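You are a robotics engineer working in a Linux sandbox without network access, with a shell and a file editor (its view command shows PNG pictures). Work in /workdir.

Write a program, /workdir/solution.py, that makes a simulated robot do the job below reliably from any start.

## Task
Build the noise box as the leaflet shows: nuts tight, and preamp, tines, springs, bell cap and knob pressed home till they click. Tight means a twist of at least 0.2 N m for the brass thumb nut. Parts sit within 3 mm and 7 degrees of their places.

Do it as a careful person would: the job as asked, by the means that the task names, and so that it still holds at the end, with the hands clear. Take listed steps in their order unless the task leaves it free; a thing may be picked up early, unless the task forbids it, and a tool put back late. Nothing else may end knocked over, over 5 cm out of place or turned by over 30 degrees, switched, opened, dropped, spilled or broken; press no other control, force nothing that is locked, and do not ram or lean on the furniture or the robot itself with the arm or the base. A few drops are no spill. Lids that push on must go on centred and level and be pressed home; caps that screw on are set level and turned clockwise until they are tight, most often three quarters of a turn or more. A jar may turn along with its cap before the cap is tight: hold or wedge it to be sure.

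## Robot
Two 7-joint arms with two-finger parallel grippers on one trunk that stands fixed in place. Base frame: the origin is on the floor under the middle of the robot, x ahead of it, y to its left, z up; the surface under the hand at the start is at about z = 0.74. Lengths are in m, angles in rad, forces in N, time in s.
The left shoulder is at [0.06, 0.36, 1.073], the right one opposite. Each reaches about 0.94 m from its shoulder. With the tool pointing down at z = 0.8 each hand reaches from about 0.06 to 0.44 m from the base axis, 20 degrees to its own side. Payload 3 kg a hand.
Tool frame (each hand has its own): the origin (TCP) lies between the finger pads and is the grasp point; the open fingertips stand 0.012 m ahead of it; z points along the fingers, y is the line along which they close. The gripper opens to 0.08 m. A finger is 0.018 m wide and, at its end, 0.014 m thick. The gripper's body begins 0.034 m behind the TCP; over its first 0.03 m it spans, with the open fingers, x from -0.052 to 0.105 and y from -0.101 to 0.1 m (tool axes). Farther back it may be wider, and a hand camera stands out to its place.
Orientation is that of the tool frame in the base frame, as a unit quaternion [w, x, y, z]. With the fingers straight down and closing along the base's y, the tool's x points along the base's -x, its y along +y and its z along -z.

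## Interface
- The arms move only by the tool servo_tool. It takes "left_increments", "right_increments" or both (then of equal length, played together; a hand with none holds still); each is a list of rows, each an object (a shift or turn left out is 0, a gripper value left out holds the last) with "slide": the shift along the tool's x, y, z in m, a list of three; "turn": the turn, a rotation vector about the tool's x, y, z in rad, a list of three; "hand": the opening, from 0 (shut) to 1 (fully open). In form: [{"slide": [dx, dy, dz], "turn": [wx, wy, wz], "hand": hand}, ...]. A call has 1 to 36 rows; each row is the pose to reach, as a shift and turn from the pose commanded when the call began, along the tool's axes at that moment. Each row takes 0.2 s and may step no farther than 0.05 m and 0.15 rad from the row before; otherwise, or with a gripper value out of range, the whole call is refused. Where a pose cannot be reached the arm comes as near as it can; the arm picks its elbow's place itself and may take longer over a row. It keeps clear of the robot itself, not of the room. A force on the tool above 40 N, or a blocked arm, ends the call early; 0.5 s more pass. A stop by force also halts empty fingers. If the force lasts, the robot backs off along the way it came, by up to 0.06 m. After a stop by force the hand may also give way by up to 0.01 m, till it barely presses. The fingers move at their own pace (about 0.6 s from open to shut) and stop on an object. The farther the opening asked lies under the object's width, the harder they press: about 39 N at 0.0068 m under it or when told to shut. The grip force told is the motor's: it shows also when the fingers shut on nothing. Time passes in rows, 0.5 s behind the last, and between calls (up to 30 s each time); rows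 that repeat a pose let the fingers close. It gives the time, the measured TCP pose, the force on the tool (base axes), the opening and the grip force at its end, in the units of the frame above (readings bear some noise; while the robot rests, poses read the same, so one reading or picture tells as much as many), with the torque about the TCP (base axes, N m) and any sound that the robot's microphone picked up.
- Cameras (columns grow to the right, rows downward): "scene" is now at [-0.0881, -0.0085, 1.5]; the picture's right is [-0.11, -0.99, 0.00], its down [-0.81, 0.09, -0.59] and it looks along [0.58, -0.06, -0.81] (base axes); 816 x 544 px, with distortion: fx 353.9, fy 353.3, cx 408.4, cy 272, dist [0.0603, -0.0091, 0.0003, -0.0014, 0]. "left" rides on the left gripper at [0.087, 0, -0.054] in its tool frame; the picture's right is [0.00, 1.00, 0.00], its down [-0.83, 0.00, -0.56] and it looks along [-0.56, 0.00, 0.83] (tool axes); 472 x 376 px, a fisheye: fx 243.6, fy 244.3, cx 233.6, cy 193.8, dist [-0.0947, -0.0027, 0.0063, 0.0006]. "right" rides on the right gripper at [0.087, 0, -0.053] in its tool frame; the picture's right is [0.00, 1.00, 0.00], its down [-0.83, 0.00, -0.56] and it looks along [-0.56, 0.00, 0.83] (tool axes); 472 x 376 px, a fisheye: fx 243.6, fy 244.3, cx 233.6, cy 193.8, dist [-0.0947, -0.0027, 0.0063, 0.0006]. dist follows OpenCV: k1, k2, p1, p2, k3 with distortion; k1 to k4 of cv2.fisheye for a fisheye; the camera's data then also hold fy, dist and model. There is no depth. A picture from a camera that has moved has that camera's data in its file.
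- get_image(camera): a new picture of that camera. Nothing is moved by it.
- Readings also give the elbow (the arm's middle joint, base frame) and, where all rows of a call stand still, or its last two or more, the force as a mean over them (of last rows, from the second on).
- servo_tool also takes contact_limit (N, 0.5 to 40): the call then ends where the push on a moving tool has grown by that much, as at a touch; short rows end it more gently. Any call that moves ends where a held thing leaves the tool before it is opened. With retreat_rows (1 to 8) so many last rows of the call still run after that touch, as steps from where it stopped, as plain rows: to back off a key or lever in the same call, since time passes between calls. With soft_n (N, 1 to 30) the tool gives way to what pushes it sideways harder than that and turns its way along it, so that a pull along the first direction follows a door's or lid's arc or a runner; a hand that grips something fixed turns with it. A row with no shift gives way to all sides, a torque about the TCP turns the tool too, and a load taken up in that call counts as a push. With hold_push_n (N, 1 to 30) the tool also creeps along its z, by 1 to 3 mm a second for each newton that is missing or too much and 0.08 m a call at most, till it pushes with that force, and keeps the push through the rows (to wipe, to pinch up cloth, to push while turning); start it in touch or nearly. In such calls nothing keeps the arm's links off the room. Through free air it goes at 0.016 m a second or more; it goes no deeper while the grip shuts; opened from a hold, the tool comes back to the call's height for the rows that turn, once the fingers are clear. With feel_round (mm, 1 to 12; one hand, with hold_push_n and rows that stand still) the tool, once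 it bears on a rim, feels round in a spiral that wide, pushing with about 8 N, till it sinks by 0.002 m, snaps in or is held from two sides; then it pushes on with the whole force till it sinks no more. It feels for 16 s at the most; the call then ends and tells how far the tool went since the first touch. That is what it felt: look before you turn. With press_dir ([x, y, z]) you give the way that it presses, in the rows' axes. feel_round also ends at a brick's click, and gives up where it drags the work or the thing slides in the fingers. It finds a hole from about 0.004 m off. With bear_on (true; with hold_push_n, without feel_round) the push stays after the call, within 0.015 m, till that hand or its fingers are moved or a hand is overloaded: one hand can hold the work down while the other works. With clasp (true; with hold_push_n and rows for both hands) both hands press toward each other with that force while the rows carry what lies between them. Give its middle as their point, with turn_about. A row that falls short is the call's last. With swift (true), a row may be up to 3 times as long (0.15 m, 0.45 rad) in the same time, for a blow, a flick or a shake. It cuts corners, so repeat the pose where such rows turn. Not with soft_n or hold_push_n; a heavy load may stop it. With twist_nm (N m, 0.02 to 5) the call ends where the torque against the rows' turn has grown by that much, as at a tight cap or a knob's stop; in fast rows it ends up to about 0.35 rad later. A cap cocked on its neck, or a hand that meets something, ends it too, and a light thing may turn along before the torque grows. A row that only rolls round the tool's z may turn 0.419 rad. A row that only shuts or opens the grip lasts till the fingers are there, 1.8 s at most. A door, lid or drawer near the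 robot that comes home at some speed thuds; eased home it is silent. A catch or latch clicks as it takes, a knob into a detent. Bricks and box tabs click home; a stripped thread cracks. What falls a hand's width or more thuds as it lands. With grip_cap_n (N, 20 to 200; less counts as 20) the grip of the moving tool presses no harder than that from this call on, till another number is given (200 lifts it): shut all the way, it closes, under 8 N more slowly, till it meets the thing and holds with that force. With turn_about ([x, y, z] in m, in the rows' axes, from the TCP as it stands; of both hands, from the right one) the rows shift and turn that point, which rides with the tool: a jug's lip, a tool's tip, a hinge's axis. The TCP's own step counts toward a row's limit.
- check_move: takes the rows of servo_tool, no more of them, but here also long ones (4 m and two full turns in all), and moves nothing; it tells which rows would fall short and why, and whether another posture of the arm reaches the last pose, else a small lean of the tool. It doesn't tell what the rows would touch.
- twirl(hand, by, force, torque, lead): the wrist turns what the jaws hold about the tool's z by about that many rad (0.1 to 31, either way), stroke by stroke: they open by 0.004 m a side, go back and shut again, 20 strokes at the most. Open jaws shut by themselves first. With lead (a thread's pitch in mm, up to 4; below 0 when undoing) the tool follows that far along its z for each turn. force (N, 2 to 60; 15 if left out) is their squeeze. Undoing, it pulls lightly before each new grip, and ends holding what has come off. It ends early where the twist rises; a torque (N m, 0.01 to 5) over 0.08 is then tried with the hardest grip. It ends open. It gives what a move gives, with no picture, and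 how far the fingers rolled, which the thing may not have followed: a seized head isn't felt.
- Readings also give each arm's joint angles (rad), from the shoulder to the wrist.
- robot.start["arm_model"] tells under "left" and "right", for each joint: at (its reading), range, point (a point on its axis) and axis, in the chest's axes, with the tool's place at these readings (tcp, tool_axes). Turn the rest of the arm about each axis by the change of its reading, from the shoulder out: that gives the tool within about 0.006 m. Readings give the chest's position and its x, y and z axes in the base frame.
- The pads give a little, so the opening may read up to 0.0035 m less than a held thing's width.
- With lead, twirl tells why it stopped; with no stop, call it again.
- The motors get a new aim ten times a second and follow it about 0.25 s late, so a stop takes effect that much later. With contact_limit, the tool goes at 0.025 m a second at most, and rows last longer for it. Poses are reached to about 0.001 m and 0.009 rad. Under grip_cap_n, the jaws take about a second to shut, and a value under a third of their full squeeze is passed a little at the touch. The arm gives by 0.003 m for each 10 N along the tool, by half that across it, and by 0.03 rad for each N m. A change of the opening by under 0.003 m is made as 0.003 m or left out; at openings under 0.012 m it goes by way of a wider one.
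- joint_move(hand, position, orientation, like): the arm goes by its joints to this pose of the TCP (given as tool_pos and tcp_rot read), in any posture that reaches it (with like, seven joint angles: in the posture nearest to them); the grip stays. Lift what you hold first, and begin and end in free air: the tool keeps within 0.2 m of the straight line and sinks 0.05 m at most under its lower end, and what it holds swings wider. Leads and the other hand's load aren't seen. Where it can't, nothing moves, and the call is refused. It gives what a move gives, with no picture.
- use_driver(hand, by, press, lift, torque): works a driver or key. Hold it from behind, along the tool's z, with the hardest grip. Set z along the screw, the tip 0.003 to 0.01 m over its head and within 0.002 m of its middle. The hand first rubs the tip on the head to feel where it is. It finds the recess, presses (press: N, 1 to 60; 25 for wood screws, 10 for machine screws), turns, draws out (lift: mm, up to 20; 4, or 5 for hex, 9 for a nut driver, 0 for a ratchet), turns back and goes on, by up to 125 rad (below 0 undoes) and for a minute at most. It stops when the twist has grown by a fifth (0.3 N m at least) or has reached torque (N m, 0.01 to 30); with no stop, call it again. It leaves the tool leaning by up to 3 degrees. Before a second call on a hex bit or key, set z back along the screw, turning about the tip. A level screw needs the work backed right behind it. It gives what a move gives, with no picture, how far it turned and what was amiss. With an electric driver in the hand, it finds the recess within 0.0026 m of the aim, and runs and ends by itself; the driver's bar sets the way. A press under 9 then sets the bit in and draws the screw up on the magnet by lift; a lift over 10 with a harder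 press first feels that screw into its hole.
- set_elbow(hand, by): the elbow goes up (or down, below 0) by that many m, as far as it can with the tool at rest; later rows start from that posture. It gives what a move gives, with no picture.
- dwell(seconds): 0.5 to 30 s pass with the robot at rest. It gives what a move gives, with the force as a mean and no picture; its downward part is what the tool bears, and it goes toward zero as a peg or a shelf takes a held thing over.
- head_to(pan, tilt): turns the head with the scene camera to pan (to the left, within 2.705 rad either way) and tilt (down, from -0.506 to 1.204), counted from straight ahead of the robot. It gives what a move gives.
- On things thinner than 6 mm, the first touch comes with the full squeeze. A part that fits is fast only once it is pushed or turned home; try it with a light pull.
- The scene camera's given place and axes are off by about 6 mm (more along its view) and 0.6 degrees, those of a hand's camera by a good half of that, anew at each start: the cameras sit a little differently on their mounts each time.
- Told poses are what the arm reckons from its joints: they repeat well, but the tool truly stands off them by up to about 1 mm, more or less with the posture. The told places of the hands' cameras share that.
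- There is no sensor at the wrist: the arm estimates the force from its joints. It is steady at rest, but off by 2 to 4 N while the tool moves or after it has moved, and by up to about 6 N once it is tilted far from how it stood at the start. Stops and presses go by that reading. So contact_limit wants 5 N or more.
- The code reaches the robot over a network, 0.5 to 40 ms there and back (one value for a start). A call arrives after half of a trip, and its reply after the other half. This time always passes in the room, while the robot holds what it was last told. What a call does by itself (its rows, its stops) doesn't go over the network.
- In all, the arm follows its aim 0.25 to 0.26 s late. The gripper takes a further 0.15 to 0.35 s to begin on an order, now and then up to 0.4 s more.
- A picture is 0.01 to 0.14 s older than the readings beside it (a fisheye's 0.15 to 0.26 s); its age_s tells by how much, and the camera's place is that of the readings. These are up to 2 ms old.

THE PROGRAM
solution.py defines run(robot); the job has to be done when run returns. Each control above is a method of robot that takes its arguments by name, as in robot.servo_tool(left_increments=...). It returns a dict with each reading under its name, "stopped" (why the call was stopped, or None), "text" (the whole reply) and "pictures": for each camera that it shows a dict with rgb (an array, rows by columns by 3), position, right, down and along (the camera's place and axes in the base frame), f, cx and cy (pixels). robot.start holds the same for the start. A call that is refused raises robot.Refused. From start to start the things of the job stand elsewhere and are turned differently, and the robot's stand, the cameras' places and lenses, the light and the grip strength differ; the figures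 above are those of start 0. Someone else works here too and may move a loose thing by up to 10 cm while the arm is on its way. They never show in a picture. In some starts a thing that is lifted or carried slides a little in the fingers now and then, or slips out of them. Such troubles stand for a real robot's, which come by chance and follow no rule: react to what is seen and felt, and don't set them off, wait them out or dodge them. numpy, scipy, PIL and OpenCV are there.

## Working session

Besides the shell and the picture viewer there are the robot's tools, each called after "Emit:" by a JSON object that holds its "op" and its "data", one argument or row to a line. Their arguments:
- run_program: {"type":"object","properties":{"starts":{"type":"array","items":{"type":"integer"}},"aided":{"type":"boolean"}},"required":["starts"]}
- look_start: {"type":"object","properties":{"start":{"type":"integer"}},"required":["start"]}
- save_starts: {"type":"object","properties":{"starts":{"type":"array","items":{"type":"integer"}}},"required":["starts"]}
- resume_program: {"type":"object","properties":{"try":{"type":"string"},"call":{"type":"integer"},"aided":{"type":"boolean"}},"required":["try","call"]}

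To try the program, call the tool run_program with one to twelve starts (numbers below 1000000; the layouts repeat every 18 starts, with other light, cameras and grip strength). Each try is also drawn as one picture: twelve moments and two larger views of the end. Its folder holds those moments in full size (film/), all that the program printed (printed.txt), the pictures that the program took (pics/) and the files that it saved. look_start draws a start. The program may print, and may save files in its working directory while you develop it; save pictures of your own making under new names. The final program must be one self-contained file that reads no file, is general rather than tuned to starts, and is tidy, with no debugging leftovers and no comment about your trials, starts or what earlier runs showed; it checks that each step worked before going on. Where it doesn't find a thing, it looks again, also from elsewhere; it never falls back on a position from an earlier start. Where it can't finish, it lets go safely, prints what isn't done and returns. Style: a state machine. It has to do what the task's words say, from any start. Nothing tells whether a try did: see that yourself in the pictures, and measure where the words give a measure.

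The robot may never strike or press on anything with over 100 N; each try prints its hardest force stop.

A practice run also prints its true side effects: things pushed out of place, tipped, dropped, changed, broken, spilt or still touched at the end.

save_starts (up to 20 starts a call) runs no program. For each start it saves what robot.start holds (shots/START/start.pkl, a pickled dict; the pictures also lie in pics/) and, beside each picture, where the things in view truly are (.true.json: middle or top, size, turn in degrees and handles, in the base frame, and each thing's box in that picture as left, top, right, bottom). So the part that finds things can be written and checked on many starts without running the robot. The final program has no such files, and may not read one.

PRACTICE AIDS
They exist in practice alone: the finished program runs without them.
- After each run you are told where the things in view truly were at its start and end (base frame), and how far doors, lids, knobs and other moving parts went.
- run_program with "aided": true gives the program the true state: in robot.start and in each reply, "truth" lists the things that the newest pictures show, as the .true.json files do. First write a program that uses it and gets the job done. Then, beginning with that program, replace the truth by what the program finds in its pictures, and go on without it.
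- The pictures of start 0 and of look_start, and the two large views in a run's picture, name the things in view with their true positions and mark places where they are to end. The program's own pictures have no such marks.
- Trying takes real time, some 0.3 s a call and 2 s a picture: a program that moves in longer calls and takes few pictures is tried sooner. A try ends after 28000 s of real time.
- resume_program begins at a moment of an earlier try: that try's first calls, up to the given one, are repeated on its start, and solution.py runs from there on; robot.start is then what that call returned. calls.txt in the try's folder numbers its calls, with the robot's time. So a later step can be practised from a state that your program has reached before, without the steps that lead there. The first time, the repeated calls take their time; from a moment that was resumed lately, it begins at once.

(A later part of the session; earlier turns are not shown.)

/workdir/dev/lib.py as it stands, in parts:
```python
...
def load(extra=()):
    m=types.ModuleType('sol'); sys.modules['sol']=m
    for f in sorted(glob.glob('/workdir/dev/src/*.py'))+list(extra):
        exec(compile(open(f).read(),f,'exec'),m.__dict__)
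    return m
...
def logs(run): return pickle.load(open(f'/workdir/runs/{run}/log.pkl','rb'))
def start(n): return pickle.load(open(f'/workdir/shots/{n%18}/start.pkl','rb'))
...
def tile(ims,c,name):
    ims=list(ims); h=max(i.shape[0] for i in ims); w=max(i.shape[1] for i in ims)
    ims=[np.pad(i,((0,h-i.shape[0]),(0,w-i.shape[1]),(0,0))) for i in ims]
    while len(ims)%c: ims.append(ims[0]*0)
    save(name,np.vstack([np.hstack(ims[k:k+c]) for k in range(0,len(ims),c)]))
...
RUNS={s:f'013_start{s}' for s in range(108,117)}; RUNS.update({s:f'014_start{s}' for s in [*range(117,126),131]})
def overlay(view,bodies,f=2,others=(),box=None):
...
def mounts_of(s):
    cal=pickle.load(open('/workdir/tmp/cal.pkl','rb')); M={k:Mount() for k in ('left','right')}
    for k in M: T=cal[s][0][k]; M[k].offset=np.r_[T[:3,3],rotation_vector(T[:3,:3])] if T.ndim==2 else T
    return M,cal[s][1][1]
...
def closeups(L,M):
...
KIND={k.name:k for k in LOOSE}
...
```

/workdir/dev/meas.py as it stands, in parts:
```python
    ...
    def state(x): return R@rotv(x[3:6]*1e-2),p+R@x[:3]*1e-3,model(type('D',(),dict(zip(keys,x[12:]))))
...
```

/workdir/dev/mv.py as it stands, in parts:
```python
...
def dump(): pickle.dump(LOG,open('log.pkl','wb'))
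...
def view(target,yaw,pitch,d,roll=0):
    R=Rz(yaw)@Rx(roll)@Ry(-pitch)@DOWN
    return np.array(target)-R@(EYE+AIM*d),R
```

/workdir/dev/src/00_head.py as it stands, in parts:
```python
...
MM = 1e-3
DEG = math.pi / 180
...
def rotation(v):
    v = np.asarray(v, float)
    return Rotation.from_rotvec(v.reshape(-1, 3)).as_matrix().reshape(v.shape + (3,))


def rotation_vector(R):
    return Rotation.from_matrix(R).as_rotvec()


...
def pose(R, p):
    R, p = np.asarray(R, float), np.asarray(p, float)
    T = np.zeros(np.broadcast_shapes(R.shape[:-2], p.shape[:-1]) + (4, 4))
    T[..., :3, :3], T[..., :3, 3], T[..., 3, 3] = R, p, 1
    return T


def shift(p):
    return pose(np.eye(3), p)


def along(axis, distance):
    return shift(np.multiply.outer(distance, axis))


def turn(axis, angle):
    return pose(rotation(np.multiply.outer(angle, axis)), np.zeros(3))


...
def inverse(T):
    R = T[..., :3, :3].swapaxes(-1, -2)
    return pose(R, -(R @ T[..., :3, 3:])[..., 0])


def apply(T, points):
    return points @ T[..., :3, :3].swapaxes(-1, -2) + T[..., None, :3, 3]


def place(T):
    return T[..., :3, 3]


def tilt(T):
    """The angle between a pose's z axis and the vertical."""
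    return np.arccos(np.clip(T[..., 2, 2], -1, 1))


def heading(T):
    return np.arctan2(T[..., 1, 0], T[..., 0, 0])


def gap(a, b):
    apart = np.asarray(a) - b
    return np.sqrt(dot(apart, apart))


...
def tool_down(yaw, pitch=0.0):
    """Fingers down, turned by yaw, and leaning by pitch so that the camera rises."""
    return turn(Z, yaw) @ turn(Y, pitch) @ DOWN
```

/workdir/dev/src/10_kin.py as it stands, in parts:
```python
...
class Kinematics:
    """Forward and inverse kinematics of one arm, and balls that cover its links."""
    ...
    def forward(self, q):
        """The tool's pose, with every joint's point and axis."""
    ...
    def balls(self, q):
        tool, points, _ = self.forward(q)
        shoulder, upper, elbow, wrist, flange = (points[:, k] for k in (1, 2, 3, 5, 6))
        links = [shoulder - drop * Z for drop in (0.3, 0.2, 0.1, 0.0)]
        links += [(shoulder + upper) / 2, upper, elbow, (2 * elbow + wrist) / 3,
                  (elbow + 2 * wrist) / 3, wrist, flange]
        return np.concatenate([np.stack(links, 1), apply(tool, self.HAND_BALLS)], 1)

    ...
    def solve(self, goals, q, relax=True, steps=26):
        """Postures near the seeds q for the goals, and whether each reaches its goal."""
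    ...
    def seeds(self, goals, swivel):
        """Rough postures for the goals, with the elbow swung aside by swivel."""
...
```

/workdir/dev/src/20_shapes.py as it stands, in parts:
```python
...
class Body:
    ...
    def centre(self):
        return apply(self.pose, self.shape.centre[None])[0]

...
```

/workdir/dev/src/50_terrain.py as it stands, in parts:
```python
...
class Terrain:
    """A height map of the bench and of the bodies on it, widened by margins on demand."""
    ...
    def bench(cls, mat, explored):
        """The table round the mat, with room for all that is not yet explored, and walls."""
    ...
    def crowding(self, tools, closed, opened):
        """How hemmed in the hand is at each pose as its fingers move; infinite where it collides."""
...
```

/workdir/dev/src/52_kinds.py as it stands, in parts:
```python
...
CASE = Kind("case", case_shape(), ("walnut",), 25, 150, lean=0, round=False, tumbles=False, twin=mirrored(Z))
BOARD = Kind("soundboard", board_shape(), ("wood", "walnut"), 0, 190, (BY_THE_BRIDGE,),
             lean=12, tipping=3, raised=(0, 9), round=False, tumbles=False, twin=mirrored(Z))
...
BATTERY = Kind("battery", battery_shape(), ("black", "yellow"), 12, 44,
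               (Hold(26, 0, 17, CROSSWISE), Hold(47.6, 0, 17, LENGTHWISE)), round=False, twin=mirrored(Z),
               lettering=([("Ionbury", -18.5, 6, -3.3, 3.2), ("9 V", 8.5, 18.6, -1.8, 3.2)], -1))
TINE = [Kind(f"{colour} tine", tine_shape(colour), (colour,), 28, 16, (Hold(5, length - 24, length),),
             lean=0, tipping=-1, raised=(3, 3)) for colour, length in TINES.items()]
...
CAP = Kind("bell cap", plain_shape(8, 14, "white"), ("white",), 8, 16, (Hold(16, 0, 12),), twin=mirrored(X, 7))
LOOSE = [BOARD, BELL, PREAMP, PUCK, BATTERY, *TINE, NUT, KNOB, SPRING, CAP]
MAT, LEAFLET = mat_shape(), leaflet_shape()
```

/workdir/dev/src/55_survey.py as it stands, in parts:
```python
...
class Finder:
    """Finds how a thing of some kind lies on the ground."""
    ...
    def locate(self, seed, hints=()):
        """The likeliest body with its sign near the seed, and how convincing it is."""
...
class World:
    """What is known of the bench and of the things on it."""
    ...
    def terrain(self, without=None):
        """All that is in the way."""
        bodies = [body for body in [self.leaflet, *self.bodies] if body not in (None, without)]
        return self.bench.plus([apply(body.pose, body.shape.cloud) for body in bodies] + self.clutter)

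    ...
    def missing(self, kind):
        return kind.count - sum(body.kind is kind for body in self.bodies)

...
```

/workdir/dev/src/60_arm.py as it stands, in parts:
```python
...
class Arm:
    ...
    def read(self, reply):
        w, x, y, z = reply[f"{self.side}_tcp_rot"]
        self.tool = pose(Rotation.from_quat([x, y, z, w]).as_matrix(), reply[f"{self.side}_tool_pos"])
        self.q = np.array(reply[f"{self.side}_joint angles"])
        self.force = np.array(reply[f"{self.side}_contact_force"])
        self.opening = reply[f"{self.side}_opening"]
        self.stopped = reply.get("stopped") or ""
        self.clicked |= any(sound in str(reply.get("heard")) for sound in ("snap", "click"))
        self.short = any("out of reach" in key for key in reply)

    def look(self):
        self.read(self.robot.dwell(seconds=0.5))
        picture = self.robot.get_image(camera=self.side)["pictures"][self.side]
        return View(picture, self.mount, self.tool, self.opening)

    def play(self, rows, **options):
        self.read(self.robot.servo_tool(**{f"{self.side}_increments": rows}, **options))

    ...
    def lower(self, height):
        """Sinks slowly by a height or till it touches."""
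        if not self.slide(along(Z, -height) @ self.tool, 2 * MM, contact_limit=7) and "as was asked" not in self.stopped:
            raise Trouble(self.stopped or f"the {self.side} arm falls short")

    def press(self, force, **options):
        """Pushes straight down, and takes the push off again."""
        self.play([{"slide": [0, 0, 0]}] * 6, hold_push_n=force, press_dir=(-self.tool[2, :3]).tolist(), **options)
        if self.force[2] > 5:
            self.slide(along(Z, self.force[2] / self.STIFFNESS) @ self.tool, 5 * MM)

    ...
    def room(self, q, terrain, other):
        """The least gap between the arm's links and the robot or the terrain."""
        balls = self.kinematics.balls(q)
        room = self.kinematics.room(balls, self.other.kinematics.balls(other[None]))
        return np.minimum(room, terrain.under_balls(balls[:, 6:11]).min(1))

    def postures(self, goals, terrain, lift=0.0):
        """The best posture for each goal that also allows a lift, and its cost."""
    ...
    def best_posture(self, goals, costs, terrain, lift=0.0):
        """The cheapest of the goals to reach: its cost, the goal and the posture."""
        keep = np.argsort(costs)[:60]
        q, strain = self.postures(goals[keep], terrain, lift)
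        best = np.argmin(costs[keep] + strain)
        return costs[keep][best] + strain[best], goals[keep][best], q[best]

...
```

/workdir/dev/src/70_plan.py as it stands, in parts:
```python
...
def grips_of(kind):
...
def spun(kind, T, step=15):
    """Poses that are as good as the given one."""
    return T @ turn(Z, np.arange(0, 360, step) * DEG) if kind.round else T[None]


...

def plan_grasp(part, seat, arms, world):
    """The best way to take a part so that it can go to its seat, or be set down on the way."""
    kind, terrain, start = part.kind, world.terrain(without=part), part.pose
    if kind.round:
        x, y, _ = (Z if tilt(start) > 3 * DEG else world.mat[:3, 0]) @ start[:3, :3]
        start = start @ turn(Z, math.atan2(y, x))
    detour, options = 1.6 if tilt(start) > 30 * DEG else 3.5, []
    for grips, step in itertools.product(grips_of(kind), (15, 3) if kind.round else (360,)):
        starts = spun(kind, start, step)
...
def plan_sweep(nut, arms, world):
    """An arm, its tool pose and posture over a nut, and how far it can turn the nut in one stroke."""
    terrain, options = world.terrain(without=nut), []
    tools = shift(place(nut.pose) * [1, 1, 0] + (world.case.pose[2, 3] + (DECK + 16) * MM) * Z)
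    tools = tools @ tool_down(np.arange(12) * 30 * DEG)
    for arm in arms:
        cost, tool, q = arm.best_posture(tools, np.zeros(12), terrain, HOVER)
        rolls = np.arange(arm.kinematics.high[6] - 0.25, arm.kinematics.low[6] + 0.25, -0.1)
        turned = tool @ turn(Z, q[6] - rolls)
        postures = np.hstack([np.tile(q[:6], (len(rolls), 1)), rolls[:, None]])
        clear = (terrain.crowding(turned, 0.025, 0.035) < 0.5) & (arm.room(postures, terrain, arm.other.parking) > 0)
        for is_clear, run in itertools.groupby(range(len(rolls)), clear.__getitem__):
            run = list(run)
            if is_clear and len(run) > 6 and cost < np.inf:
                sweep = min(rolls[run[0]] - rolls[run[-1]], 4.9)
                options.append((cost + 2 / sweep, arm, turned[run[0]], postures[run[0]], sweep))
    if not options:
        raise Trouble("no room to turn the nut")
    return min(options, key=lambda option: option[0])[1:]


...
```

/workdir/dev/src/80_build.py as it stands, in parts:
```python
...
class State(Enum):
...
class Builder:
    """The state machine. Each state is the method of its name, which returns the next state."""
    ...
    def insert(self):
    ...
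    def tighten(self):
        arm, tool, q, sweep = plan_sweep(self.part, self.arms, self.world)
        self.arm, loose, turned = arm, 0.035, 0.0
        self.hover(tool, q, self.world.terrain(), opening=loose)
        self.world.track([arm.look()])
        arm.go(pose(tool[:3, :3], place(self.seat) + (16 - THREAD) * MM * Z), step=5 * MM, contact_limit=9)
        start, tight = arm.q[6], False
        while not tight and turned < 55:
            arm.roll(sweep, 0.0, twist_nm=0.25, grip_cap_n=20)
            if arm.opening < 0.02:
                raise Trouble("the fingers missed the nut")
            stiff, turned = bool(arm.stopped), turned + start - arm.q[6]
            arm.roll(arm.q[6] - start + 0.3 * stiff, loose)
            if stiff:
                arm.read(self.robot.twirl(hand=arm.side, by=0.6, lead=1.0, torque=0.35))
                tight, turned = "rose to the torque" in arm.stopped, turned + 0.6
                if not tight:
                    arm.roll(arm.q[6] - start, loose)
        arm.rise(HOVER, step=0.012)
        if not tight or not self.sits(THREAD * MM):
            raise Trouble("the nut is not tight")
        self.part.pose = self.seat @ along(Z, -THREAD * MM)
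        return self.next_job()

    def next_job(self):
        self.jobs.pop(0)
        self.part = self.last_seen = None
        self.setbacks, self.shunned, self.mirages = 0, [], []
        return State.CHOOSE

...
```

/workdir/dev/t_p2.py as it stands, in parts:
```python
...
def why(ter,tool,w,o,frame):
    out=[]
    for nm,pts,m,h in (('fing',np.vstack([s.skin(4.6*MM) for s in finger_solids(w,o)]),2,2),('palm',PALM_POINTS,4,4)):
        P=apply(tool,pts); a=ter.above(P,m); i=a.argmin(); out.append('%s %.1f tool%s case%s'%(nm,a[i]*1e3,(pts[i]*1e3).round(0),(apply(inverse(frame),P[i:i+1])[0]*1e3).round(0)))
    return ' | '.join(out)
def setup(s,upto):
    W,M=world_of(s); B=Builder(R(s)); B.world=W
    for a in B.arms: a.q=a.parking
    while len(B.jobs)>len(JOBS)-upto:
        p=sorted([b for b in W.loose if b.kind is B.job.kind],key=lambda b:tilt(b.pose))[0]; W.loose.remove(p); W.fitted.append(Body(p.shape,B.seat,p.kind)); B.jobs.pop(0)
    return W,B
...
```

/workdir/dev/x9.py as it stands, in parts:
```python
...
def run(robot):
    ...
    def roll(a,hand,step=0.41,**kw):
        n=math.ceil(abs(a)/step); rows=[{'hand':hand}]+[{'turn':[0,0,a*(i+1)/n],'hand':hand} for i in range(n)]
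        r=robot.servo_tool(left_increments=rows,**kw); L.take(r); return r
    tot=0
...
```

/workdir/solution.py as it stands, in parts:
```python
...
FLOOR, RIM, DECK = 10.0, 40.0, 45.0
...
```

```bash
cd /workdir/dev; export OMP_NUM_THREADS=1 OPENBLAS_NUM_THREADS=1; cat > t_p3.py <<'E'
from t_p2 import *
def dbg(s,upto,kind,pt,step=5):
    W,B=setup(s,upto); p=min((b for b in W.loose if b.kind is kind),key=lambda b:gap(b.centre[:2],pt)); ter=W.terrain(without=p); st=p.pose
    x,y,_=(Z if tilt(st)>.05 else W.mat[:3,0])@st[:3,:3]; st=st@turn(Z,math.atan2(y,x)); S=spun(kind,st,step); print(s,place(inverse(W.case.pose)@st)*1e3, (inverse(W.case.pose)@st)[:3,2],'leaf',place(inverse(W.case.pose)@W.leaflet.pose)*1e3)
    for g in grips_of(kind):
        pitch=math.atan2(-g.tools[0][0,2],-g.tools[0][2,2])/DEG
        S2=S[tilt(S@g.tools[0])>135*DEG]
        if not len(S2): continue
        tl=S2@g.tools[:,None]; c=ter.crowding(tl.reshape(-1,4,4),g.width,g.width+FINGER_GAP).reshape(tl.shape[:2]); free=np.flatnonzero(np.isfinite(c).any(0)); txt=''
        if len(free):
            G=tl[c[:,free].argmin(0),free]; a=B.arms[1]; K=a.kinematics; q,ok=K.solve(G,K.seeds(G,0.)); txt='reach %d q4 %s room %s cost %s'%(ok.sum(),q[:,3].round(1)[:4],a.room(q,ter,a.other.parking).round(3)[:4],a.postures(G,ter,HOVER)[1].min())
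        else: j=tilt(tl[0]).argmax(); txt=why(ter,tl[tl[:,j,2,3].argmax(),j],g.width,g.width+FINGER_GAP,W.case.pose)
        print('w%.0f p%.0f'%(g.width*1e3,pitch),len(free),c.min(),txt)
    print(B.arms[1].kinematics.low,B.arms[1].kinematics.high)
if __name__=='__main__':
    dbg(112,5,NUT,(.81,-.42)); dbg(112,5,NUT,(.82,-.24)); dbg(108,10,SPRING,(.63,-.25))
E
python3 t_p3.py | cut -c1-170
```

```text
112 [236.464 130.738  -9.272] [0. 0. 1.] leaf [ 39.975 194.617  -8.996]
w25 p-40 0 inf fing -4.2 tool[  9. -32.  12.] case[244. 100.  -4.] | palm -65.2 tool[ 22. -53. -34.] case[214.  67.  23.]
w25 p-30 0 inf fing -4.1 tool[  9. -32.  12.] case[245. 100.  -4.] | palm -53.2 tool[ 32. -50. -46.] case[205.  66.  35.]
w25 p-20 0 inf fing -3.6 tool[  9. -32.  12.] case[243.  99.  -4.] | palm -44.8 tool[ 32. -50. -46.] case[210.  68.  43.]
w25 p-10 0 inf fing -2.6 tool[  9. -32.  12.] case[241.  98.  -3.] | palm -56.0 tool[-32. -79. -46.] case[285.  64.  62.]
w25 p-0 4 0.95 reach 4 q4 [1.1 1.1 1.2 1.2] room [-0.   -0.   -0.05 -0.05] cost inf
w25 p10 5 0.85 reach 5 q4 [1.4 1.3 1.3 1.3] room [-0.047 -0.051 -0.051 -0.047] cost inf
w25 p20 2 0.7 reach 0 q4 [0.8 0.8] room [-0.238 -0.238] cost inf
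w25 p30 9 0.45 reach 0 q4 [0.8 0.8 0.8 0.8] room [-0.217 -0.216 -0.212 -0.213] cost inf
w25 p40 1 1.2 reach 0 q4 [0.8] room [-0.175] cost inf
[-2.862 -1.728 -2.862  0.105 -2.862 -0.576 -3.648] [2.862 1.728 2.862 3.037 2.862 3.124 2.077]
112 [ 49.289 135.22   -9.393] [0. 0. 1.] leaf [ 39.975 194.617  -8.996]
w25 p-40 0 inf fing 4.6 tool[  9. -32.  12.] case[ 81. 129.  -4.] | palm -88.6 tool[110. -24. -45.] case[ 61.  17. -26.]
w25 p-30 0 inf fing 4.7 tool[  9. -32.  12.] case[ 81. 130.  -4.] | palm -68.4 tool[110. -24. -45.] case[61. 16. -5.]
w25 p-20 0 inf fing 5.3 tool[  9. -32.  12.] case[ 81. 128.  -4.] | palm -47.7 tool[110. -24. -45.] case[61. 15. 15.]
w25 p-10 0 inf fing 6.2 tool[  9. -32.  12.] case[ 80. 125.  -3.] | palm -27.2 tool[110. -24. -45.] case[61. 17. 36.]
w25 p-0 0 inf fing -3.4 tool[ -9. -20.  12.] case[ 53. 116.  -3.] | palm -28.1 tool[-22. 101. -34.] case[ 57. 237.  43.]
w25 p10 10 0.1 reach 0 q4 [0.8 0.8 0.8 0.8] room [-0.078 -0.084 -0.089 -0.092] cost inf
w25 p20 8 0.2 reach 0 q4 [0.8 0.8 0.8 0.8] room [-0.228 -0.228 -0.227 -0.226] cost inf
w25 p30 6 0.95 reach 0 q4 [0.8 0.8 0.8 0.8] room [-0.223 -0.221 -0.225 -0.226] cost inf
w25 p40 0 inf fing 4.6 tool[-9. 32. 12.] case[ 81. 129.  -4.] | palm -37.0 tool[-52.   5. -55.] case[47. 56. 20.]
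[-2.862 -1.728 -2.862  0.105 -2.862 -0.576 -3.648] [2.862 1.728 2.862 3.037 2.862 3.124 2.077]
108 [137.266 169.921   0.52 ] [-0.769 -0.639 -0.009] leaf [-13.437 215.503  -9.045]
w17 p-130 0 inf fing 3.3 tool[  9. -28.  12.] case[ 96. 172.  -6.] | palm -68.9 tool[110. -24. -45.] case[186. 242. -26.]
w17 p-120 0 inf fing 3.4 tool[  9. -28.  12.] case[ 98. 174.  -6.] | palm -52.1 tool[110. -24. -45.] case[190. 245.  -6.]
w17 p-110 0 inf fing 4.0 tool[  9. -28.  12.] case[101. 177.  -5.] | palm -58.9 tool[-22. 101. -34.] case[173.  68.  49.]
w17 p-100 0 inf fing 5.0 tool[  9. -28.  12.] case[105. 179.  -4.] | palm -62.0 tool[-16. 101. -34.] case[174.  69.  46.]
w17 p-90 0 inf fing 6.2 tool[ -9. -28.  12.] case[ 91. 168.  -3.] | palm -64.4 tool[-16. 101. -34.] case[167.  64.  43.]
w17 p-80 0 inf fing 4.8 tool[ -9. -28.  12.] case[ 91. 168.  -4.] | palm -67.3 tool[-13. 101. -34.] case[164.  61.  40.]
w17 p-70 0 inf fing 3.9 tool[ -9. -28.  12.] case[ 91. 169.  -5.] | palm -68.4 tool[ -5. 101. -34.] case[164.  61.  39.]
w17 p-60 0 inf fing 3.3 tool[ -9. -28.  12.] case[ 93. 170.  -6.] | palm -66.8 tool[  4. 101. -34.] case[167.  63.  41.]
w17 p-50 0 inf fing 3.3 tool[ -9. -28.  12.] case[ 94. 171.  -6.] | palm -63.9 tool[ 13. 101. -34.] case[167.  63.  44.]
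w17 p50 0 inf fing 3.3 tool[  9. -28.  12.] case[130. 127.  -6.] | palm -99.9 tool[110.   5. -90.] case[-1. 61.  6.]
w17 p60 0 inf fing 3.3 tool[  9. -28.  12.] case[129. 127.  -6.] | palm -75.1 tool[110.  -5. -90.] case[ 8. 56. 31.]
w17 p70 0 inf fing 3.9 tool[  9. -28.  12.] case[128. 125.  -5.] | palm -68.4 tool[   5. -101.  -34.] case[164.  61.  39.]
w17 p80 0 inf fing 4.8 tool[  9. -28.  12.] case[127. 125.  -4.] | palm -67.3 tool[  13. -101.  -34.] case[164.  61.  40.]
w17 p90 0 inf fing 6.2 tool[  9. -28.  12.] case[127. 125.  -3.] | palm -64.4 tool[  16. -101.  -34.] case[167.  64.  43.]
w17 p100 0 inf fing 5.0 tool[ -9. -28.  12.] case[141. 136.  -4.] | palm -62.0 tool[  16. -101.  -34.] case[174.  69.  46.]
w17 p110 0 inf fing 4.0 tool[ -9. -28.  12.] case[137. 133.  -5.] | palm -58.9 tool[  22. -101.  -34.] case[173.  68.  49.]
w17 p120 0 inf fing 3.4 tool[ -9. -28.  12.] case[134. 130.  -6.] | palm -44.0 tool[-32. 101. -46.] case[ 89. 261.  34.]
w17 p130 0 inf fing 3.3 tool[ -9. -28.  12.] case[132. 129.  -6.] | palm -56.6 tool[-32. 101. -46.] case[ 91. 263.  24.]
w59 p-0 0 inf fing -0.2 tool[ 9. 49. 12.] case[ 83. 113.  -0.] | palm -50.4 tool[102.  14. -45.] case[168.  63.  57.]
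w59 p-0 0 inf fing -0.2 tool[ -9. -49.  12.] case[ 83. 113.  -0.] | palm -2.8 tool[110.  24. -45.] case[ 62. 251.  57.]
[-2.862 -1.728 -2.862  0.105 -2.862 -0.576 -3.648] [2.862 1.728 2.862 3.037 2.862 3.124 2.077]
```

```bash
cd /workdir/dev; export OMP_NUM_THREADS=1 OPENBLAS_NUM_THREADS=1; sed -i 's/0.025, 0.035) < 0.5)/0.025, 0.035) < 0.9)/' src/70_plan.py; ls ../runs | tail -3; ls ../runs/014_start117 ../runs/014_start117/pics | head -20; cat ../runs/014_start117/pics/0*5_left.json | head -c 700; head -5 ../runs/014_start117/calls.txt | cut -c1-300; python3 - <<'E'
from lib import *
L=logs(RUNS[117]); print(L[0].keys(), L[0]['picture'].keys(), L[0]['truth'][:2])
E
```

```text
014_start124
014_start125
014_start131
../runs/014_start117:
calls.txt
film
film.png
log.pkl
pics
printed.txt
solution.py

../runs/014_start117/pics:
000_left.json
000_left.png
000_right.json
000_right.png
000_scene.json
000_scene.png
003_left.json
003_left.png
006_left.json
006_left.png
{"position": [0.6427, -0.0454, 0.9723], "right": [0.9636, -0.2672, -0.0031], "down": [-0.254, -0.9198, 0.299], "along": [-0.0828, -0.2874, -0.9543], "f": 243.6, "cx": 233.6, "cy": 193.8, "fy": 244.3, "dist": [-0.0947, -0.0027, 0.0063, 0.0006], "model": "fisheye", "age_s": 0.221}1 2.1 s joint_move
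2 3.9 s joint_move
3 3.9 s get_image
4 5.3 s joint_move
5 5.4 s get_image
dict_keys(['tag', 'side', 'picture', 'tool', 'opening', 'q', 'truth']) dict_keys(['position', 'right', 'down', 'along', 'f', 'cx', 'cy', 'fy', 'dist', 'model', 'age_s', 'rgb']) [{'name': 'teal microphone puck', 'centre': [0.501, 0.286, 0.761], 'size': [0.036, 0.036, 0.024], 'yaw': -164.0, 'tilt': 0, 'foot_top_z': [0.749, 0.773]}, {'name': 'block battery', 'centre': [0.518, 0.223, 0.757], 'size': [0.05, 0.026, 0.017], 'yaw': 98.0, 'tilt': 0, 'foot_top_z': [0.749, 0.766]}]
```

```bash
cd /workdir/dev; export OMP_NUM_THREADS=1 OPENBLAS_NUM_THREADS=1; python3 - <<'E'
from lib import *
ims=[]
for s in (117,119,121,122):
    L=logs(RUNS[s]); M,C=mounts_of(s); G=Terrain.bench(C@along(Y,-.045),True)
    for t,V in closeups(L,M):
        if 'battery' in t['name']:
            b,m=Finder(BATTERY,G,V).locate(np.array(t['centre'])); print(s,m,apply(inverse(b.pose),np.array([t['centre']]))*1e3,heading(b.pose)/DEG,t['yaw'])
            ims+=[overlay(v,[b],4,box=(b.centre,150)) for v in V]
tile(ims,4,'a.png')
E
```

```text
117 1.6121840728734131 [[ 2.505 -0.656  8.049]] 98.05829193578938 98.0
119 1.9063035604112382 [[ 0.89  -0.057  7.483]] 163.62447608920874 164.0
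121 1.743988071850144 [[0.805 0.809 8.937]] -29.406280014603606 -29.0
122 1.8367178475518116 [[0.813 0.201 8.951]] -174.22590825786102 -174.0
```

View /workdir/tmp/a.png

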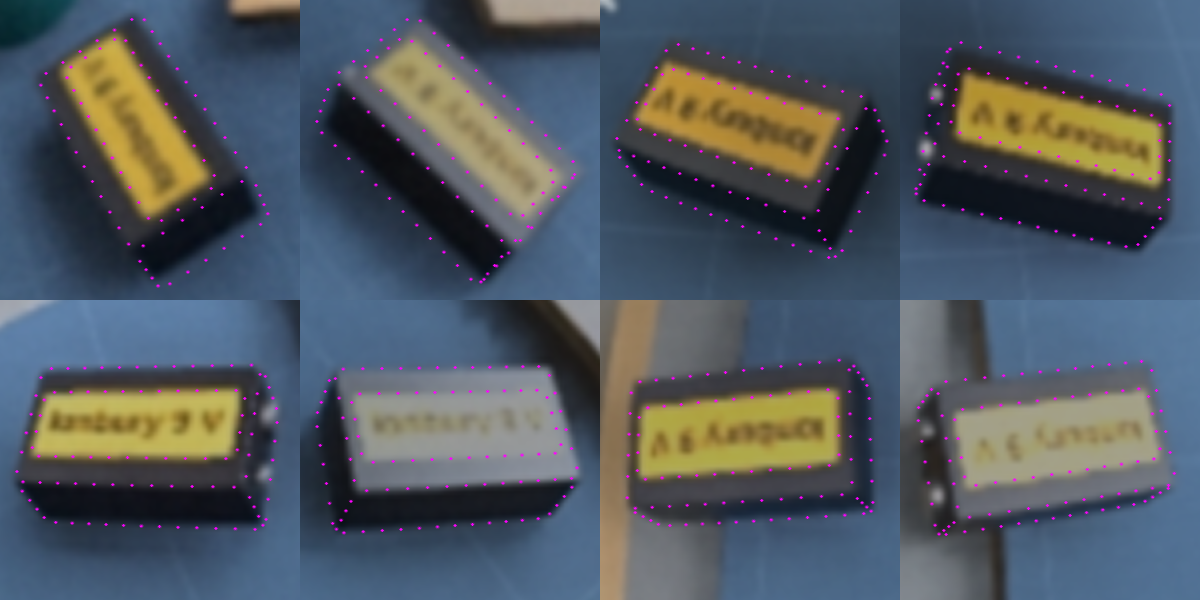

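```bash
cd /workdir/dev; export OMP_NUM_THREADS=1 OPENBLAS_NUM_THREADS=1; sed -i 's/Hold(47.6, 0, 17, LENGTHWISE)/Hold(49, 0, 17, LENGTHWISE)/' src/52_kinds.py; cat > log.py <<'E'


# ---- development logging
import pickle as _pk, time as _tm, traceback as _tb, resource as _rs
_LOG = open("log.txt", "w", buffering=1); _SNAP = []; _S = {"n": 0, "clock": 0.0, "B": None, "state": "", "truth": []}
_print = print
def _say(*a):
    _LOG.write("%4d %6.0f %s\n" % (_S["n"], _S["clock"], " ".join(str(x) for x in a)))
def print(*a):
    _say("!!", *a)
def _f(v, d=1): return "(" + ",".join(("%." + str(d) + "f") % x for x in np.ravel(v)) + ")"
class _Proxy:
    def __init__(s, r): s.r, s.start, s.Refused = r, r.start, r.Refused
    def __getattr__(s, name):
        def call(**kw):
            _S["n"] += 1
            rep = getattr(s.r, name)(**kw)
            _S["clock"] = rep.get("clock", _S["clock"])
            if rep.get("truth"): _S["truth"] = rep["truth"]
            side = kw.get("hand") or ("left" if "left_increments" in kw else "right" if "right_increments" in kw else None)
            opts = {k: v for k, v in kw.items() if k in ("hold_push_n", "feel_round", "contact_limit", "twist_nm", "torque")}
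            if side and (rep.get("stopped") or rep.get("heard") or "hold_push_n" in opts or any("out of reach" in k for k in rep)):
                _say("     .", name, side, opts, "z%.4f" % rep[side + "_tool_pos"][2], "F" + _f(rep[side + "_contact_force"], 0), "o%.1f" % (1e3 * rep[side + "_opening"]),
                     str(rep.get("stopped") or "")[:70], rep.get("heard") or "", [k for k in rep if "out of reach" in k] or "")
            return rep
        return call
def _world():
    W = _S["B"].world
    if W is None: return None
    return dict(mat=W.mat, case=W.case and W.case.pose, leaflet=W.leaflet and W.leaflet.pose, loose=[(b.kind.name, b.pose) for b in W.loose], fitted=[(b.kind.name, b.pose) for b in W.fitted],
                mounts={a.side: a.mount.offset for a in _S["B"].arms}, gains={a.side: a.mount.gain for a in _S["B"].arms})
def _dump():
    W = _S["B"].world
    _pk.dump(dict(snaps=_SNAP, clutter=W and W.clutter, start={k: v for k, v in _S["B"].robot.start.items() if k != "pictures"}), open("snap.pkl", "wb"))
def _err(body):
    key = body.kind.name.split()[-1] if body.kind not in TINE else body.kind.name
    T = [t for t in _S["truth"] if key in t["name"] and body.kind is not CAP]
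    if not T: return ""
    t = min(T, key=lambda t: gap(t["centre"], body.centre))
    return "err" + _f((body.centre - t["centre"]) * 1e3) + " t%.0f/%.0f" % (tilt(body.pose) / DEG, t["tilt"])
def _at(body):
    return body.kind.name + _f(apply(inverse(_S["B"].world.mat), body.centre[None])[0] * 1e3, 0) + "t%.0f" % (tilt(body.pose) / DEG)
def _wrap(owner, name, after):
    old = owner[name] if isinstance(owner, dict) else getattr(owner, name)
    def new(*a, **k):
        r = old(*a, **k); after(r, *a, **k); return r
    owner.__setitem__(name, new) if isinstance(owner, dict) else setattr(owner, name, new)
def _looked(view, arm):
    B = _S["B"]; view.n = _S["n"]
    _SNAP.append(dict(n=_S["n"], side=arm.side, tool=arm.tool, q=arm.q, opening=arm.opening, state=_S["state"], job=len(JOBS) - len(B.jobs), world=_world(), held=B.held, width=B.width,
                      part=B.part and B.part.pose, truth=_S["truth"]))
_wrap(Arm, "look", _looked)
def _located(r, finder, seed, hints=()):
    if _S["state"] == "LOCATE": _say("    locate", _at(r[0]), "m%.2f" % r[1], _err(r[0]), "v", [v.n for v in finder.views])
_wrap(Finder, "locate", _located)
def _planned(g, part, *a):
    _say("    grasp", None if g is None else "%s c%.1f w%.0f lean %.0f/%.0f at%s %s" % (g.arm.side, g.cost, g.width * 1e3, 180 - tilt(g.tool) / DEG, 180 - tilt(inverse(part.pose) @ g.tool) / DEG,
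         _f(place(inverse(part.pose) @ g.tool) * 1e3, 0), "RELAY" * g.relay))
_wrap(globals(), "plan_grasp", _planned)
_wrap(globals(), "plan_sweep", lambda r, *a: _say("    sweep", r[0].side, "%.1f" % r[3]))
_wrap(globals(), "calibrate", lambda r, case, views, play: _say("    calib %.2f" % r, _f(place(case.pose) * 1e3), _f(views[0].mount.offset * ([1e3] * 3 + [1 / DEG] * 3)), len(views)))
def _delta(name, owner, get, label):
    old = owner[name] if isinstance(owner, dict) else getattr(owner, name)
    def new(*a, **k):
        body = get(*a); before = body.pose.copy(); c = body.centre; r = old(*a, **k)
        if label != "refine" or _S["state"] in ("PICK", "VERIFY", "TIGHTEN") and body.shape not in (CASE.shape, BOARD.shape) or body.shape is BOARD.shape and _S["B"].job.kind is BOARD and _S["state"] in ("PICK", "VERIFY"):
            _say("    " + label, _f(r, 2), "d" + _f((body.centre - c) * 1e3), "r" + _f(rotation_vector(body.pose[:3, :3] @ before[:3, :3].T) / DEG), _err(body) if body.kind and label != "track" else "")
        return r
    owner.__setitem__(name, new) if isinstance(owner, dict) else setattr(owner, name, new)
_delta("track", World, lambda W, *a: W.case, "track")
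_delta("fit_in_hand", globals(), lambda part, *a: part, "in hand")
_delta("refine", globals(), lambda body, *a: body, "refine")
def _depth(label):
    def after(r, arm, *a, **k):
        B = _S["B"]
        if B.held is not None and _S["state"] == "INSERT":
            _say("    " + label, a, k or "", "left %.1f" % (B.height_left * 1e3), "off" + _f((place(arm.tool @ B.held) - place(B.seat))[:2] * 1e3), "CLICK" * arm.clicked)
    return after
_wrap(Arm, "lower", _depth("lower")); _wrap(Arm, "press", _depth("press"))
def _state(name):
    old = getattr(Builder, name.lower())
    def new(B):
        _S["state"] = name; cpu = _tm.process_time()
        if name in ("CHOOSE",) and B.jobs: _say("== %d %s" % (len(JOBS) - len(B.jobs), B.job.kind.name)); _dump()
        elif name != "CHOOSE": _say("  " + name)
        try:
            r = old(B)
        except (Trouble, B.robot.Refused) as e:
            _S.setdefault("troubles", []).append("%d%s" % (len(JOBS) - len(B.jobs), name[:3].lower()))
            if globals().get("DEV_SKIP") and B.setbacks >= DEV_SKIP and B.held is None and B.surveyed and len(B.jobs) > 1 and B.job.kind is not BOARD:
                print("SKIP", B.job.kind.name, e); _S.setdefault("skipped", []).append(B.job.kind.name); B.next_job(); B.setbacks = -1
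            raise
        if name == "SURVEY":
            for b in B.world.loose: _say("    seen", _at(b))
            _say("    missing", [k.name for k in LOOSE if B.world.missing(k)])
        return r
    setattr(Builder, name.lower(), new)
for _st in State:
    if _st is not State.DONE: _state(_st.name)
def run(robot):
    B = _S["B"] = Builder(_Proxy(robot))
    if "DEV_JOBS" in globals(): B.jobs = [JOBS[k] for k in DEV_JOBS]
    try:
        B.run()
    except Exception:
        _say(_tb.format_exc()); _print(_tb.format_exc()[-400:])
    _dump()
    _print("left %d skipped %s troubles %s cpu %.0f mem %d" % (len(B.jobs), _S.get("skipped"), " ".join(_S.get("troubles", []))[:200], _tm.process_time(), _rs.getrusage(0).ru_maxrss // 1024))
E
cat > skip.py <<'E'
DEV_SKIP = 4
E
cat > fake.py <<'E'
# stand-in for the robot with perfect perception: catches coding errors before a real try
import os,sys; os.makedirs('/tmp/fake',exist_ok=True); os.chdir('/tmp/fake'); sys.path.insert(0,'/workdir/dev')
from lib import *
import lib,time
S=lib.load(['/workdir/dev/log.py','/workdir/dev/skip.py']); globals().update({k:v for k,v in S.__dict__.items() if not k.startswith('_') and k not in('print','run')})
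class Fake:
    class Refused(Exception): pass
    def __init__(s,n): s.start=start(n); s.state=dict(s.start); s.K={k:Kinematics(s.start,k) for k in ('left','right')}; s.turned=0
    def put(s,side,q,**kw):
        T=s.K[side].forward(np.array([q]))[0][0]; x,y,z,w=Rotation.from_matrix(T[:3,:3]).as_quat()
        s.state.update({side+'_tool_pos':list(T[:3,3]),side+'_tcp_rot':[w,x,y,z],side+'_joint angles':list(q),'stopped':None}); return dict(s.state,**kw)
    def joint_move(s,hand,position,orientation,like): return s.put(hand,like)
    def dwell(s,seconds): return dict(s.state)
    def twirl(s,hand,**kw): s.turned=0; return dict(s.state,stopped='the twist at the wrist rose to the torque asked for')
    def get_image(s,camera): return dict(pictures={camera:s.start['pictures'][camera]})
    def servo_tool(s,**kw):
        side='left' if 'left_increments' in kw else 'right'; rows=kw[side+'_increments']; r=rows[-1]; q=np.array([s.state[side+'_joint angles']]); B=S._S['B']
        assert 1<=len(rows)<=36; P=np.array([[0]*6]+[[*x.get('slide',[0,0,0]),*x.get('turn',[0,0,0])] for x in rows]); D=np.diff(P,axis=0)
        assert gap(D[:,:3],0).max()<=.05 and (gap(D[:,3:],0).max()<=.15 or (np.abs(D[:,:5]).max()==0 and np.abs(D[:,5]).max()<=.419)),D
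        if 'hand' in r: s.state[side+'_opening']=r['hand']*0.08 or (0.024 if S._S['state']=='TIGHTEN' else S._S['w']-.001)
        if 'turn' in r and 'slide' not in r:
            q[0,6]-=r['turn'][2]; s.turned+=max(r['turn'][2],0); return s.put(side,q[0],stopped='twist' if s.turned>38 and 'twist_nm' in kw else None)
        T=s.K[side].forward(q)[0]@pose(rotation(r.get('turn',[0,0,0])),r.get('slide',[0,0,0])); q,ok=s.K[side].solve(T,q,False)
        if not ok[0]: S._say('UNREACHABLE')
        return s.put(side,q[0],heard='snap' if 'hold_push_n' in kw else None)
n=int(sys.argv[1]); d=pickle.load(open(f'/workdir/tmp/world{n}.pkl','rb')); KIND={k.name:k for k in LOOSE}
Builder.find_mat=lambda B:d['mat']
World.find_case=lambda W,v:Body(CASE.shape,d['case'],CASE)
def explore(W,v): W.bench=Terrain.bench(d['mat'],True); W.leaflet=Body(LEAFLET,d['leaflet']); W.clutter=d['clutter']; W.loose=[Body(KIND[k].shape,T,KIND[k]) for k,T in d['loose']]
World.explore=explore; S.calibrate=lambda *a:1.0; S.refine=lambda *a,**k:1.0; S.fit_in_hand=lambda *a:None; World.review=lambda *a:None; World.find=lambda *a:None
Finder.locate=lambda F,seed,hints=():(Body(F.shape,hints[0],F.kind),2.0)
S._wrap(S.__dict__,'plan_grasp',lambda g,*a:S._S.update(w=g and g.width))
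S.run(Fake(n))
E
time python3 fake.py 109; grep -v "track\|  \. " /tmp/fake/log.txt | grep "==\|grasp\|!!\|sweep\|UNRE\|Error\|File" | cut -c1-140 | head -70
```

```text
left 1 skipped ['thumb nut'] troubles 5tig 5tig 5tig 5tig 5tig 19set 19set cpu 215 mem 176
  73      0 == 0 battery
  79      0     grasp right c2.1 w26 lean 10/10 at(0,0,23) 
 100      0 == 1 preamp
 107      0     grasp right c0.9 w44 lean 10/10 at(0,0,23) 
 125      0 == 2 microphone puck
 131      0     grasp right c0.4 w36 lean 0/0 at(0,0,21) 
 151      0 == 3 soundboard
 157      0     grasp right c0.3 w18 lean 0/0 at(0,10,16) 
 177      0 == 4 thumb nut
 184      0     grasp right c1.0 w25 lean 0/0 at(0,0,18) 
 205      0     sweep right 4.9
 211      0 UNREACHABLE
 231      0 == 5 thumb nut
 239      0     grasp right c0.5 w25 lean 10/10 at(0,0,18) 
 258      0 !! thumb nut, tighten: no room to turn the nut
 259      0 !! thumb nut, tighten: no room to turn the nut
 260      0 !! thumb nut, tighten: no room to turn the nut
 260      0 !! thumb nut, tighten: no room to turn the nut
 260      0 !! SKIP thumb nut no room to turn the nut
 260      0 !! thumb nut, tighten: no room to turn the nut
 260      0 == 6 thumb nut
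 266      0     grasp right c1.5 w25 lean 11/10 at(-3,-1,20) 
 288      0     sweep right 4.9
 294      0 UNREACHABLE
 314      0 == 7 thumb nut
 322      0     grasp right c1.8 w25 lean 33/20 at(0,0,20) 
 341      0     sweep right 4.9
 346      0 UNREACHABLE
 366      0 == 8 spring
 372      0     grasp right c0.3 w17 lean 0/0 at(0,0,47) 
 392      0 == 9 spring
 399      0     grasp right c0.4 w17 lean 10/10 at(0,0,49) 
 418      0 == 10 spring
 427      0     grasp right c5.5 w59 lean 1/90 at(-12,-0,29) RELAY
 448      0     grasp right c4.9 w17 lean 40/50 at(-9,-0,55) RELAY
 471      0     grasp right c0.3 w17 lean 8/10 at(0,0,49) 
 490      0 == 11 red tine
 496      0     grasp right c0.1 w5 lean 0/0 at(-0,0,107) 
 515      0 == 12 orange tine
 521      0     grasp right c0.7 w5 lean 10/10 at(-0,0,99) 
 540      0 == 13 yellow tine
 546      0     grasp right c0.6 w5 lean 0/0 at(0,0,85) 
 565      0 == 14 green tine
 572      0     grasp right c0.7 w5 lean 0/0 at(-0,-0,75) 
 591      0 == 15 blue tine
 598      0     grasp right c0.6 w5 lean 0/0 at(0,0,65) 
 617      0 == 16 purple tine
 624      0     grasp right c0.5 w5 lean 0/0 at(0,0,57) 
 643      0 == 17 bell
 649      0     grasp right c2.0 w48 lean 20/20 at(2,-3,20) 
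 668      0 == 18 knob
 675      0     grasp right c3.4 w24 lean 12/80 at(-1,9,9) RELAY
 695      0     grasp right c1.3 w24 lean 8/20 at(-0,3,17) 
 720      0 == 19 bell cap
 727      0     grasp right c3.9 w16 lean 0/0 at(0,0,16) RELAY
 745      0     grasp right c4.7 w16 lean 0/0 at(0,0,16) RELAY
 763      0     grasp right c4.7 w16 lean 0/0 at(0,0,16) RELAY
 781      0     grasp right c4.7 w16 lean 0/0 at(0,0,16) RELAY
 799      0     grasp right c4.7 w16 lean 0/0 at(0,0,16) RELAY
 817      0     grasp right c4.7 w16 lean 0/0 at(0,0,16) RELAY
 835      0     grasp right c4.7 w16 lean 0/0 at(0,0,16) RELAY
 853      0     grasp right c4.7 w16 lean 0/0 at(0,0,16) RELAY
 871      0     grasp right c4.7 w16 lean 0/0 at(0,0,16) RELAY
 889      0     grasp right c4.7 w16 lean 0/0 at(0,-0,16) RELAY
 907      0     grasp right c4.7 w16 lean 0/0 at(0,0,16) RELAY
 925      0     grasp right c4.7 w16 lean 0/0 at(0,-0,16) RELAY
 943      0     grasp right c4.7 w16 lean 0/0 at(0,0,16) RELAY
 961      0     grasp right c4.7 w16 lean 0/0 at(0,0,16) RELAY
 979      0     grasp right c4.7 w16 lean 0/0 at(0,0,16) RELAY
 997      0     grasp right c4.7 w16 lean 0/0 at(0,0,16) RELAY
real	3m37.722s
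user	3m35.215s
sys	0m0.262s
```

```bash
cd /workdir/dev; export OMP_NUM_THREADS=1 OPENBLAS_NUM_THREADS=1; cat > t_p4.py <<'E'
from t_p3 import *
W,B=setup(109,6); nut=W.fitted[-1]; ter=W.terrain(without=nut)
tools = shift(place(nut.pose) * [1, 1, 0] + (W.case.pose[2, 3] + (DECK + 16) * MM) * Z)@tool_down(np.arange(12) * 30 * DEG)
for arm in B.arms:
    cost, tool, q = arm.best_posture(tools, np.zeros(12), ter, HOVER); rolls = np.arange(arm.kinematics.high[6] - 0.25, arm.kinematics.low[6] + 0.25, -0.1); turned = tool @ turn(Z, q[6] - rolls)
    postures = np.hstack([np.tile(q[:6], (len(rolls), 1)), rolls[:, None]])
    print(cost,q,ter.crowding(turned,.025,.035).round(1),arm.room(postures,ter,arm.other.parking).round(2)[::6])
W,B=setup(109,19); ter=W.terrain(); S=spun(CAP,B.seat,10)
for g in grips_of(CAP):
    pitch=math.atan2(-g.tools[0][0,2],-g.tools[0][2,2])/DEG
    if abs(pitch)<41:
        tl=S@g.tools[:,None]; c=ter.crowding(tl.reshape(-1,4,4),g.width,g.width+FINGER_GAP).reshape(tl.shape[:2]); free=np.flatnonzero(np.isfinite(c).any(0))
        print('%.0f'%pitch,free*10,c.min(0)[free],[a.postures(tl[c[:,free].argmin(0),free],ter,HOVER)[1].round(1) for a in B.arms] if len(free) else '')
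E
python3 t_p4.py | cut -c1-250
```

```text
inf [ 0.809  1.553 -0.01   0.805  0.01   1.657  0.81 ] [0.2 0.4 1.  inf inf inf inf inf inf inf inf inf inf inf inf 1.  0.4 0.2 0.2 0.4 0.4 0.4 0.4 0.2 0.2 0.2 0.2 0.4 0.4 0.4 0.2 0.2 0.4 1.  inf inf inf inf inf inf inf inf
 inf inf inf inf 1.  0.4 0.2 0.2 0.4 inf inf] [-0.21 -0.21 -0.21 -0.21 -0.21 -0.21 -0.21 -0.21 -0.21]
inf [ 0.125  0.619 -0.02   1.906  0.02   0.617  0.093] [inf inf inf inf inf 0.4 0.2 0.2 0.4 1.  inf inf inf inf inf inf inf inf inf inf inf inf 1.  0.4 0.2 0.2 0.4 0.4 0.4 0.4 0.2 0.2 0.2 0.2 0.4 0.4 0.4 0.2 0.2 0.2 0.4 inf
 inf inf inf inf inf inf inf inf inf inf inf] [-0.01 -0.01 -0.01 -0.01 -0.01 -0.01 -0.01 -0.01 -0.01]
-40 [ 30  40  50  60  70  80  90 100 110 120] [1.1  0.85 0.85 0.75 0.35 0.35 0.35 0.35 0.85 1.1 ] [array([0.3, 0.3, 0.3, 0.3, 0.4, 0.5, 0.6, 0.6, 0.6, 0.7]), array([0.8, 0.8, 0.8, 0.7, 0.7, 0.6, 0.9, inf, inf, inf])]
-30 [ 40  50  60  70  80  90 100 110 120] [1.6  0.85 0.85 0.85 0.45 0.45 0.45 0.7  1.6 ] [array([0.1, 0.1, 0.1, 0.2, 0.2, 0.3, 0.3, 0.3, 0.4]), array([0.5, 0.5, 0.5, 0.4, 0.3, 0.2, 0.1, 0.1, 0.1])]
-20 [ 50  60  70  80  90 100 110] [1.6 1.6 1.1 0.7 0.7 0.7 1.2] [array([inf, 0.1, 0.2, 0.2, 0.2, 0.3, 0.3]), array([inf, 0.3, 0.3, 0.2, 0.2, 0.1, 0.1])]
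-10 [ 70  80  90 100] [1.6 1.6 1.6 1.6] [array([inf, inf, inf, inf]), array([inf, inf, inf, inf])]
-0 [] [] 
10 [] [] 
20 [230 240] [1.6 1.6] [array([inf, inf]), array([inf, inf])]
30 [220 230 240 250 280 290 300] [1.6 1.1 1.1 1.1 1.2 1.2 1.6] [array([0.3, 0.2, 0.2, 0.2, 0.1, 0.1, 0.1]), array([0.1, 0.2, 0.2, 0.2, 0.3, 0.3, 0.3])]
40 [210 220 230 240 250 260 270 280 290 300] [1.1  0.85 0.85 0.85 0.45 0.45 0.45 0.45 0.85 1.1 ] [array([0.5, 0.5, 0.4, 0.4, 0.4, 0.4, 0.4, 0.4, 0.4, 0.3]), array([0.3, 0.4, 0.4, 0.5, 0.5, 0.6, 0.9, inf, inf, inf])]
```

```bash
cd /workdir/dev; export OMP_NUM_THREADS=1 OPENBLAS_NUM_THREADS=1; python3 - <<'E'
from lib import *
K=Kinematics(start(1),'right'); q=np.array([[0.125,0.619,-0.02,1.906,0.02,0.617,0.093]]); T,P,A=K.forward(q); print(apply(inverse(T[0]),P[0])*1e3); print(apply(inverse(T[0]),K.balls(q)[0])[6:12]*1e3)
E
```

```text
[[ 624.324  -66.519 -262.901]
 [ 624.324  -66.519 -262.901]
 [ 442.472  -43.523 -520.29 ]
 [ 375.627  -36.75  -472.415]
 [  87.566   -8.245 -207.009]
 [  87.566   -8.245 -207.009]
 [  -0.06    -0.07  -100.   ]]
[[ 375.627  -36.75  -472.415]
 [ 279.606  -27.249 -383.946]
 [ 183.586  -17.747 -295.478]
 [  87.566   -8.245 -207.009]
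 [  -0.06    -0.07  -100.   ]
 [   0.       0.    -130.   ]]
```

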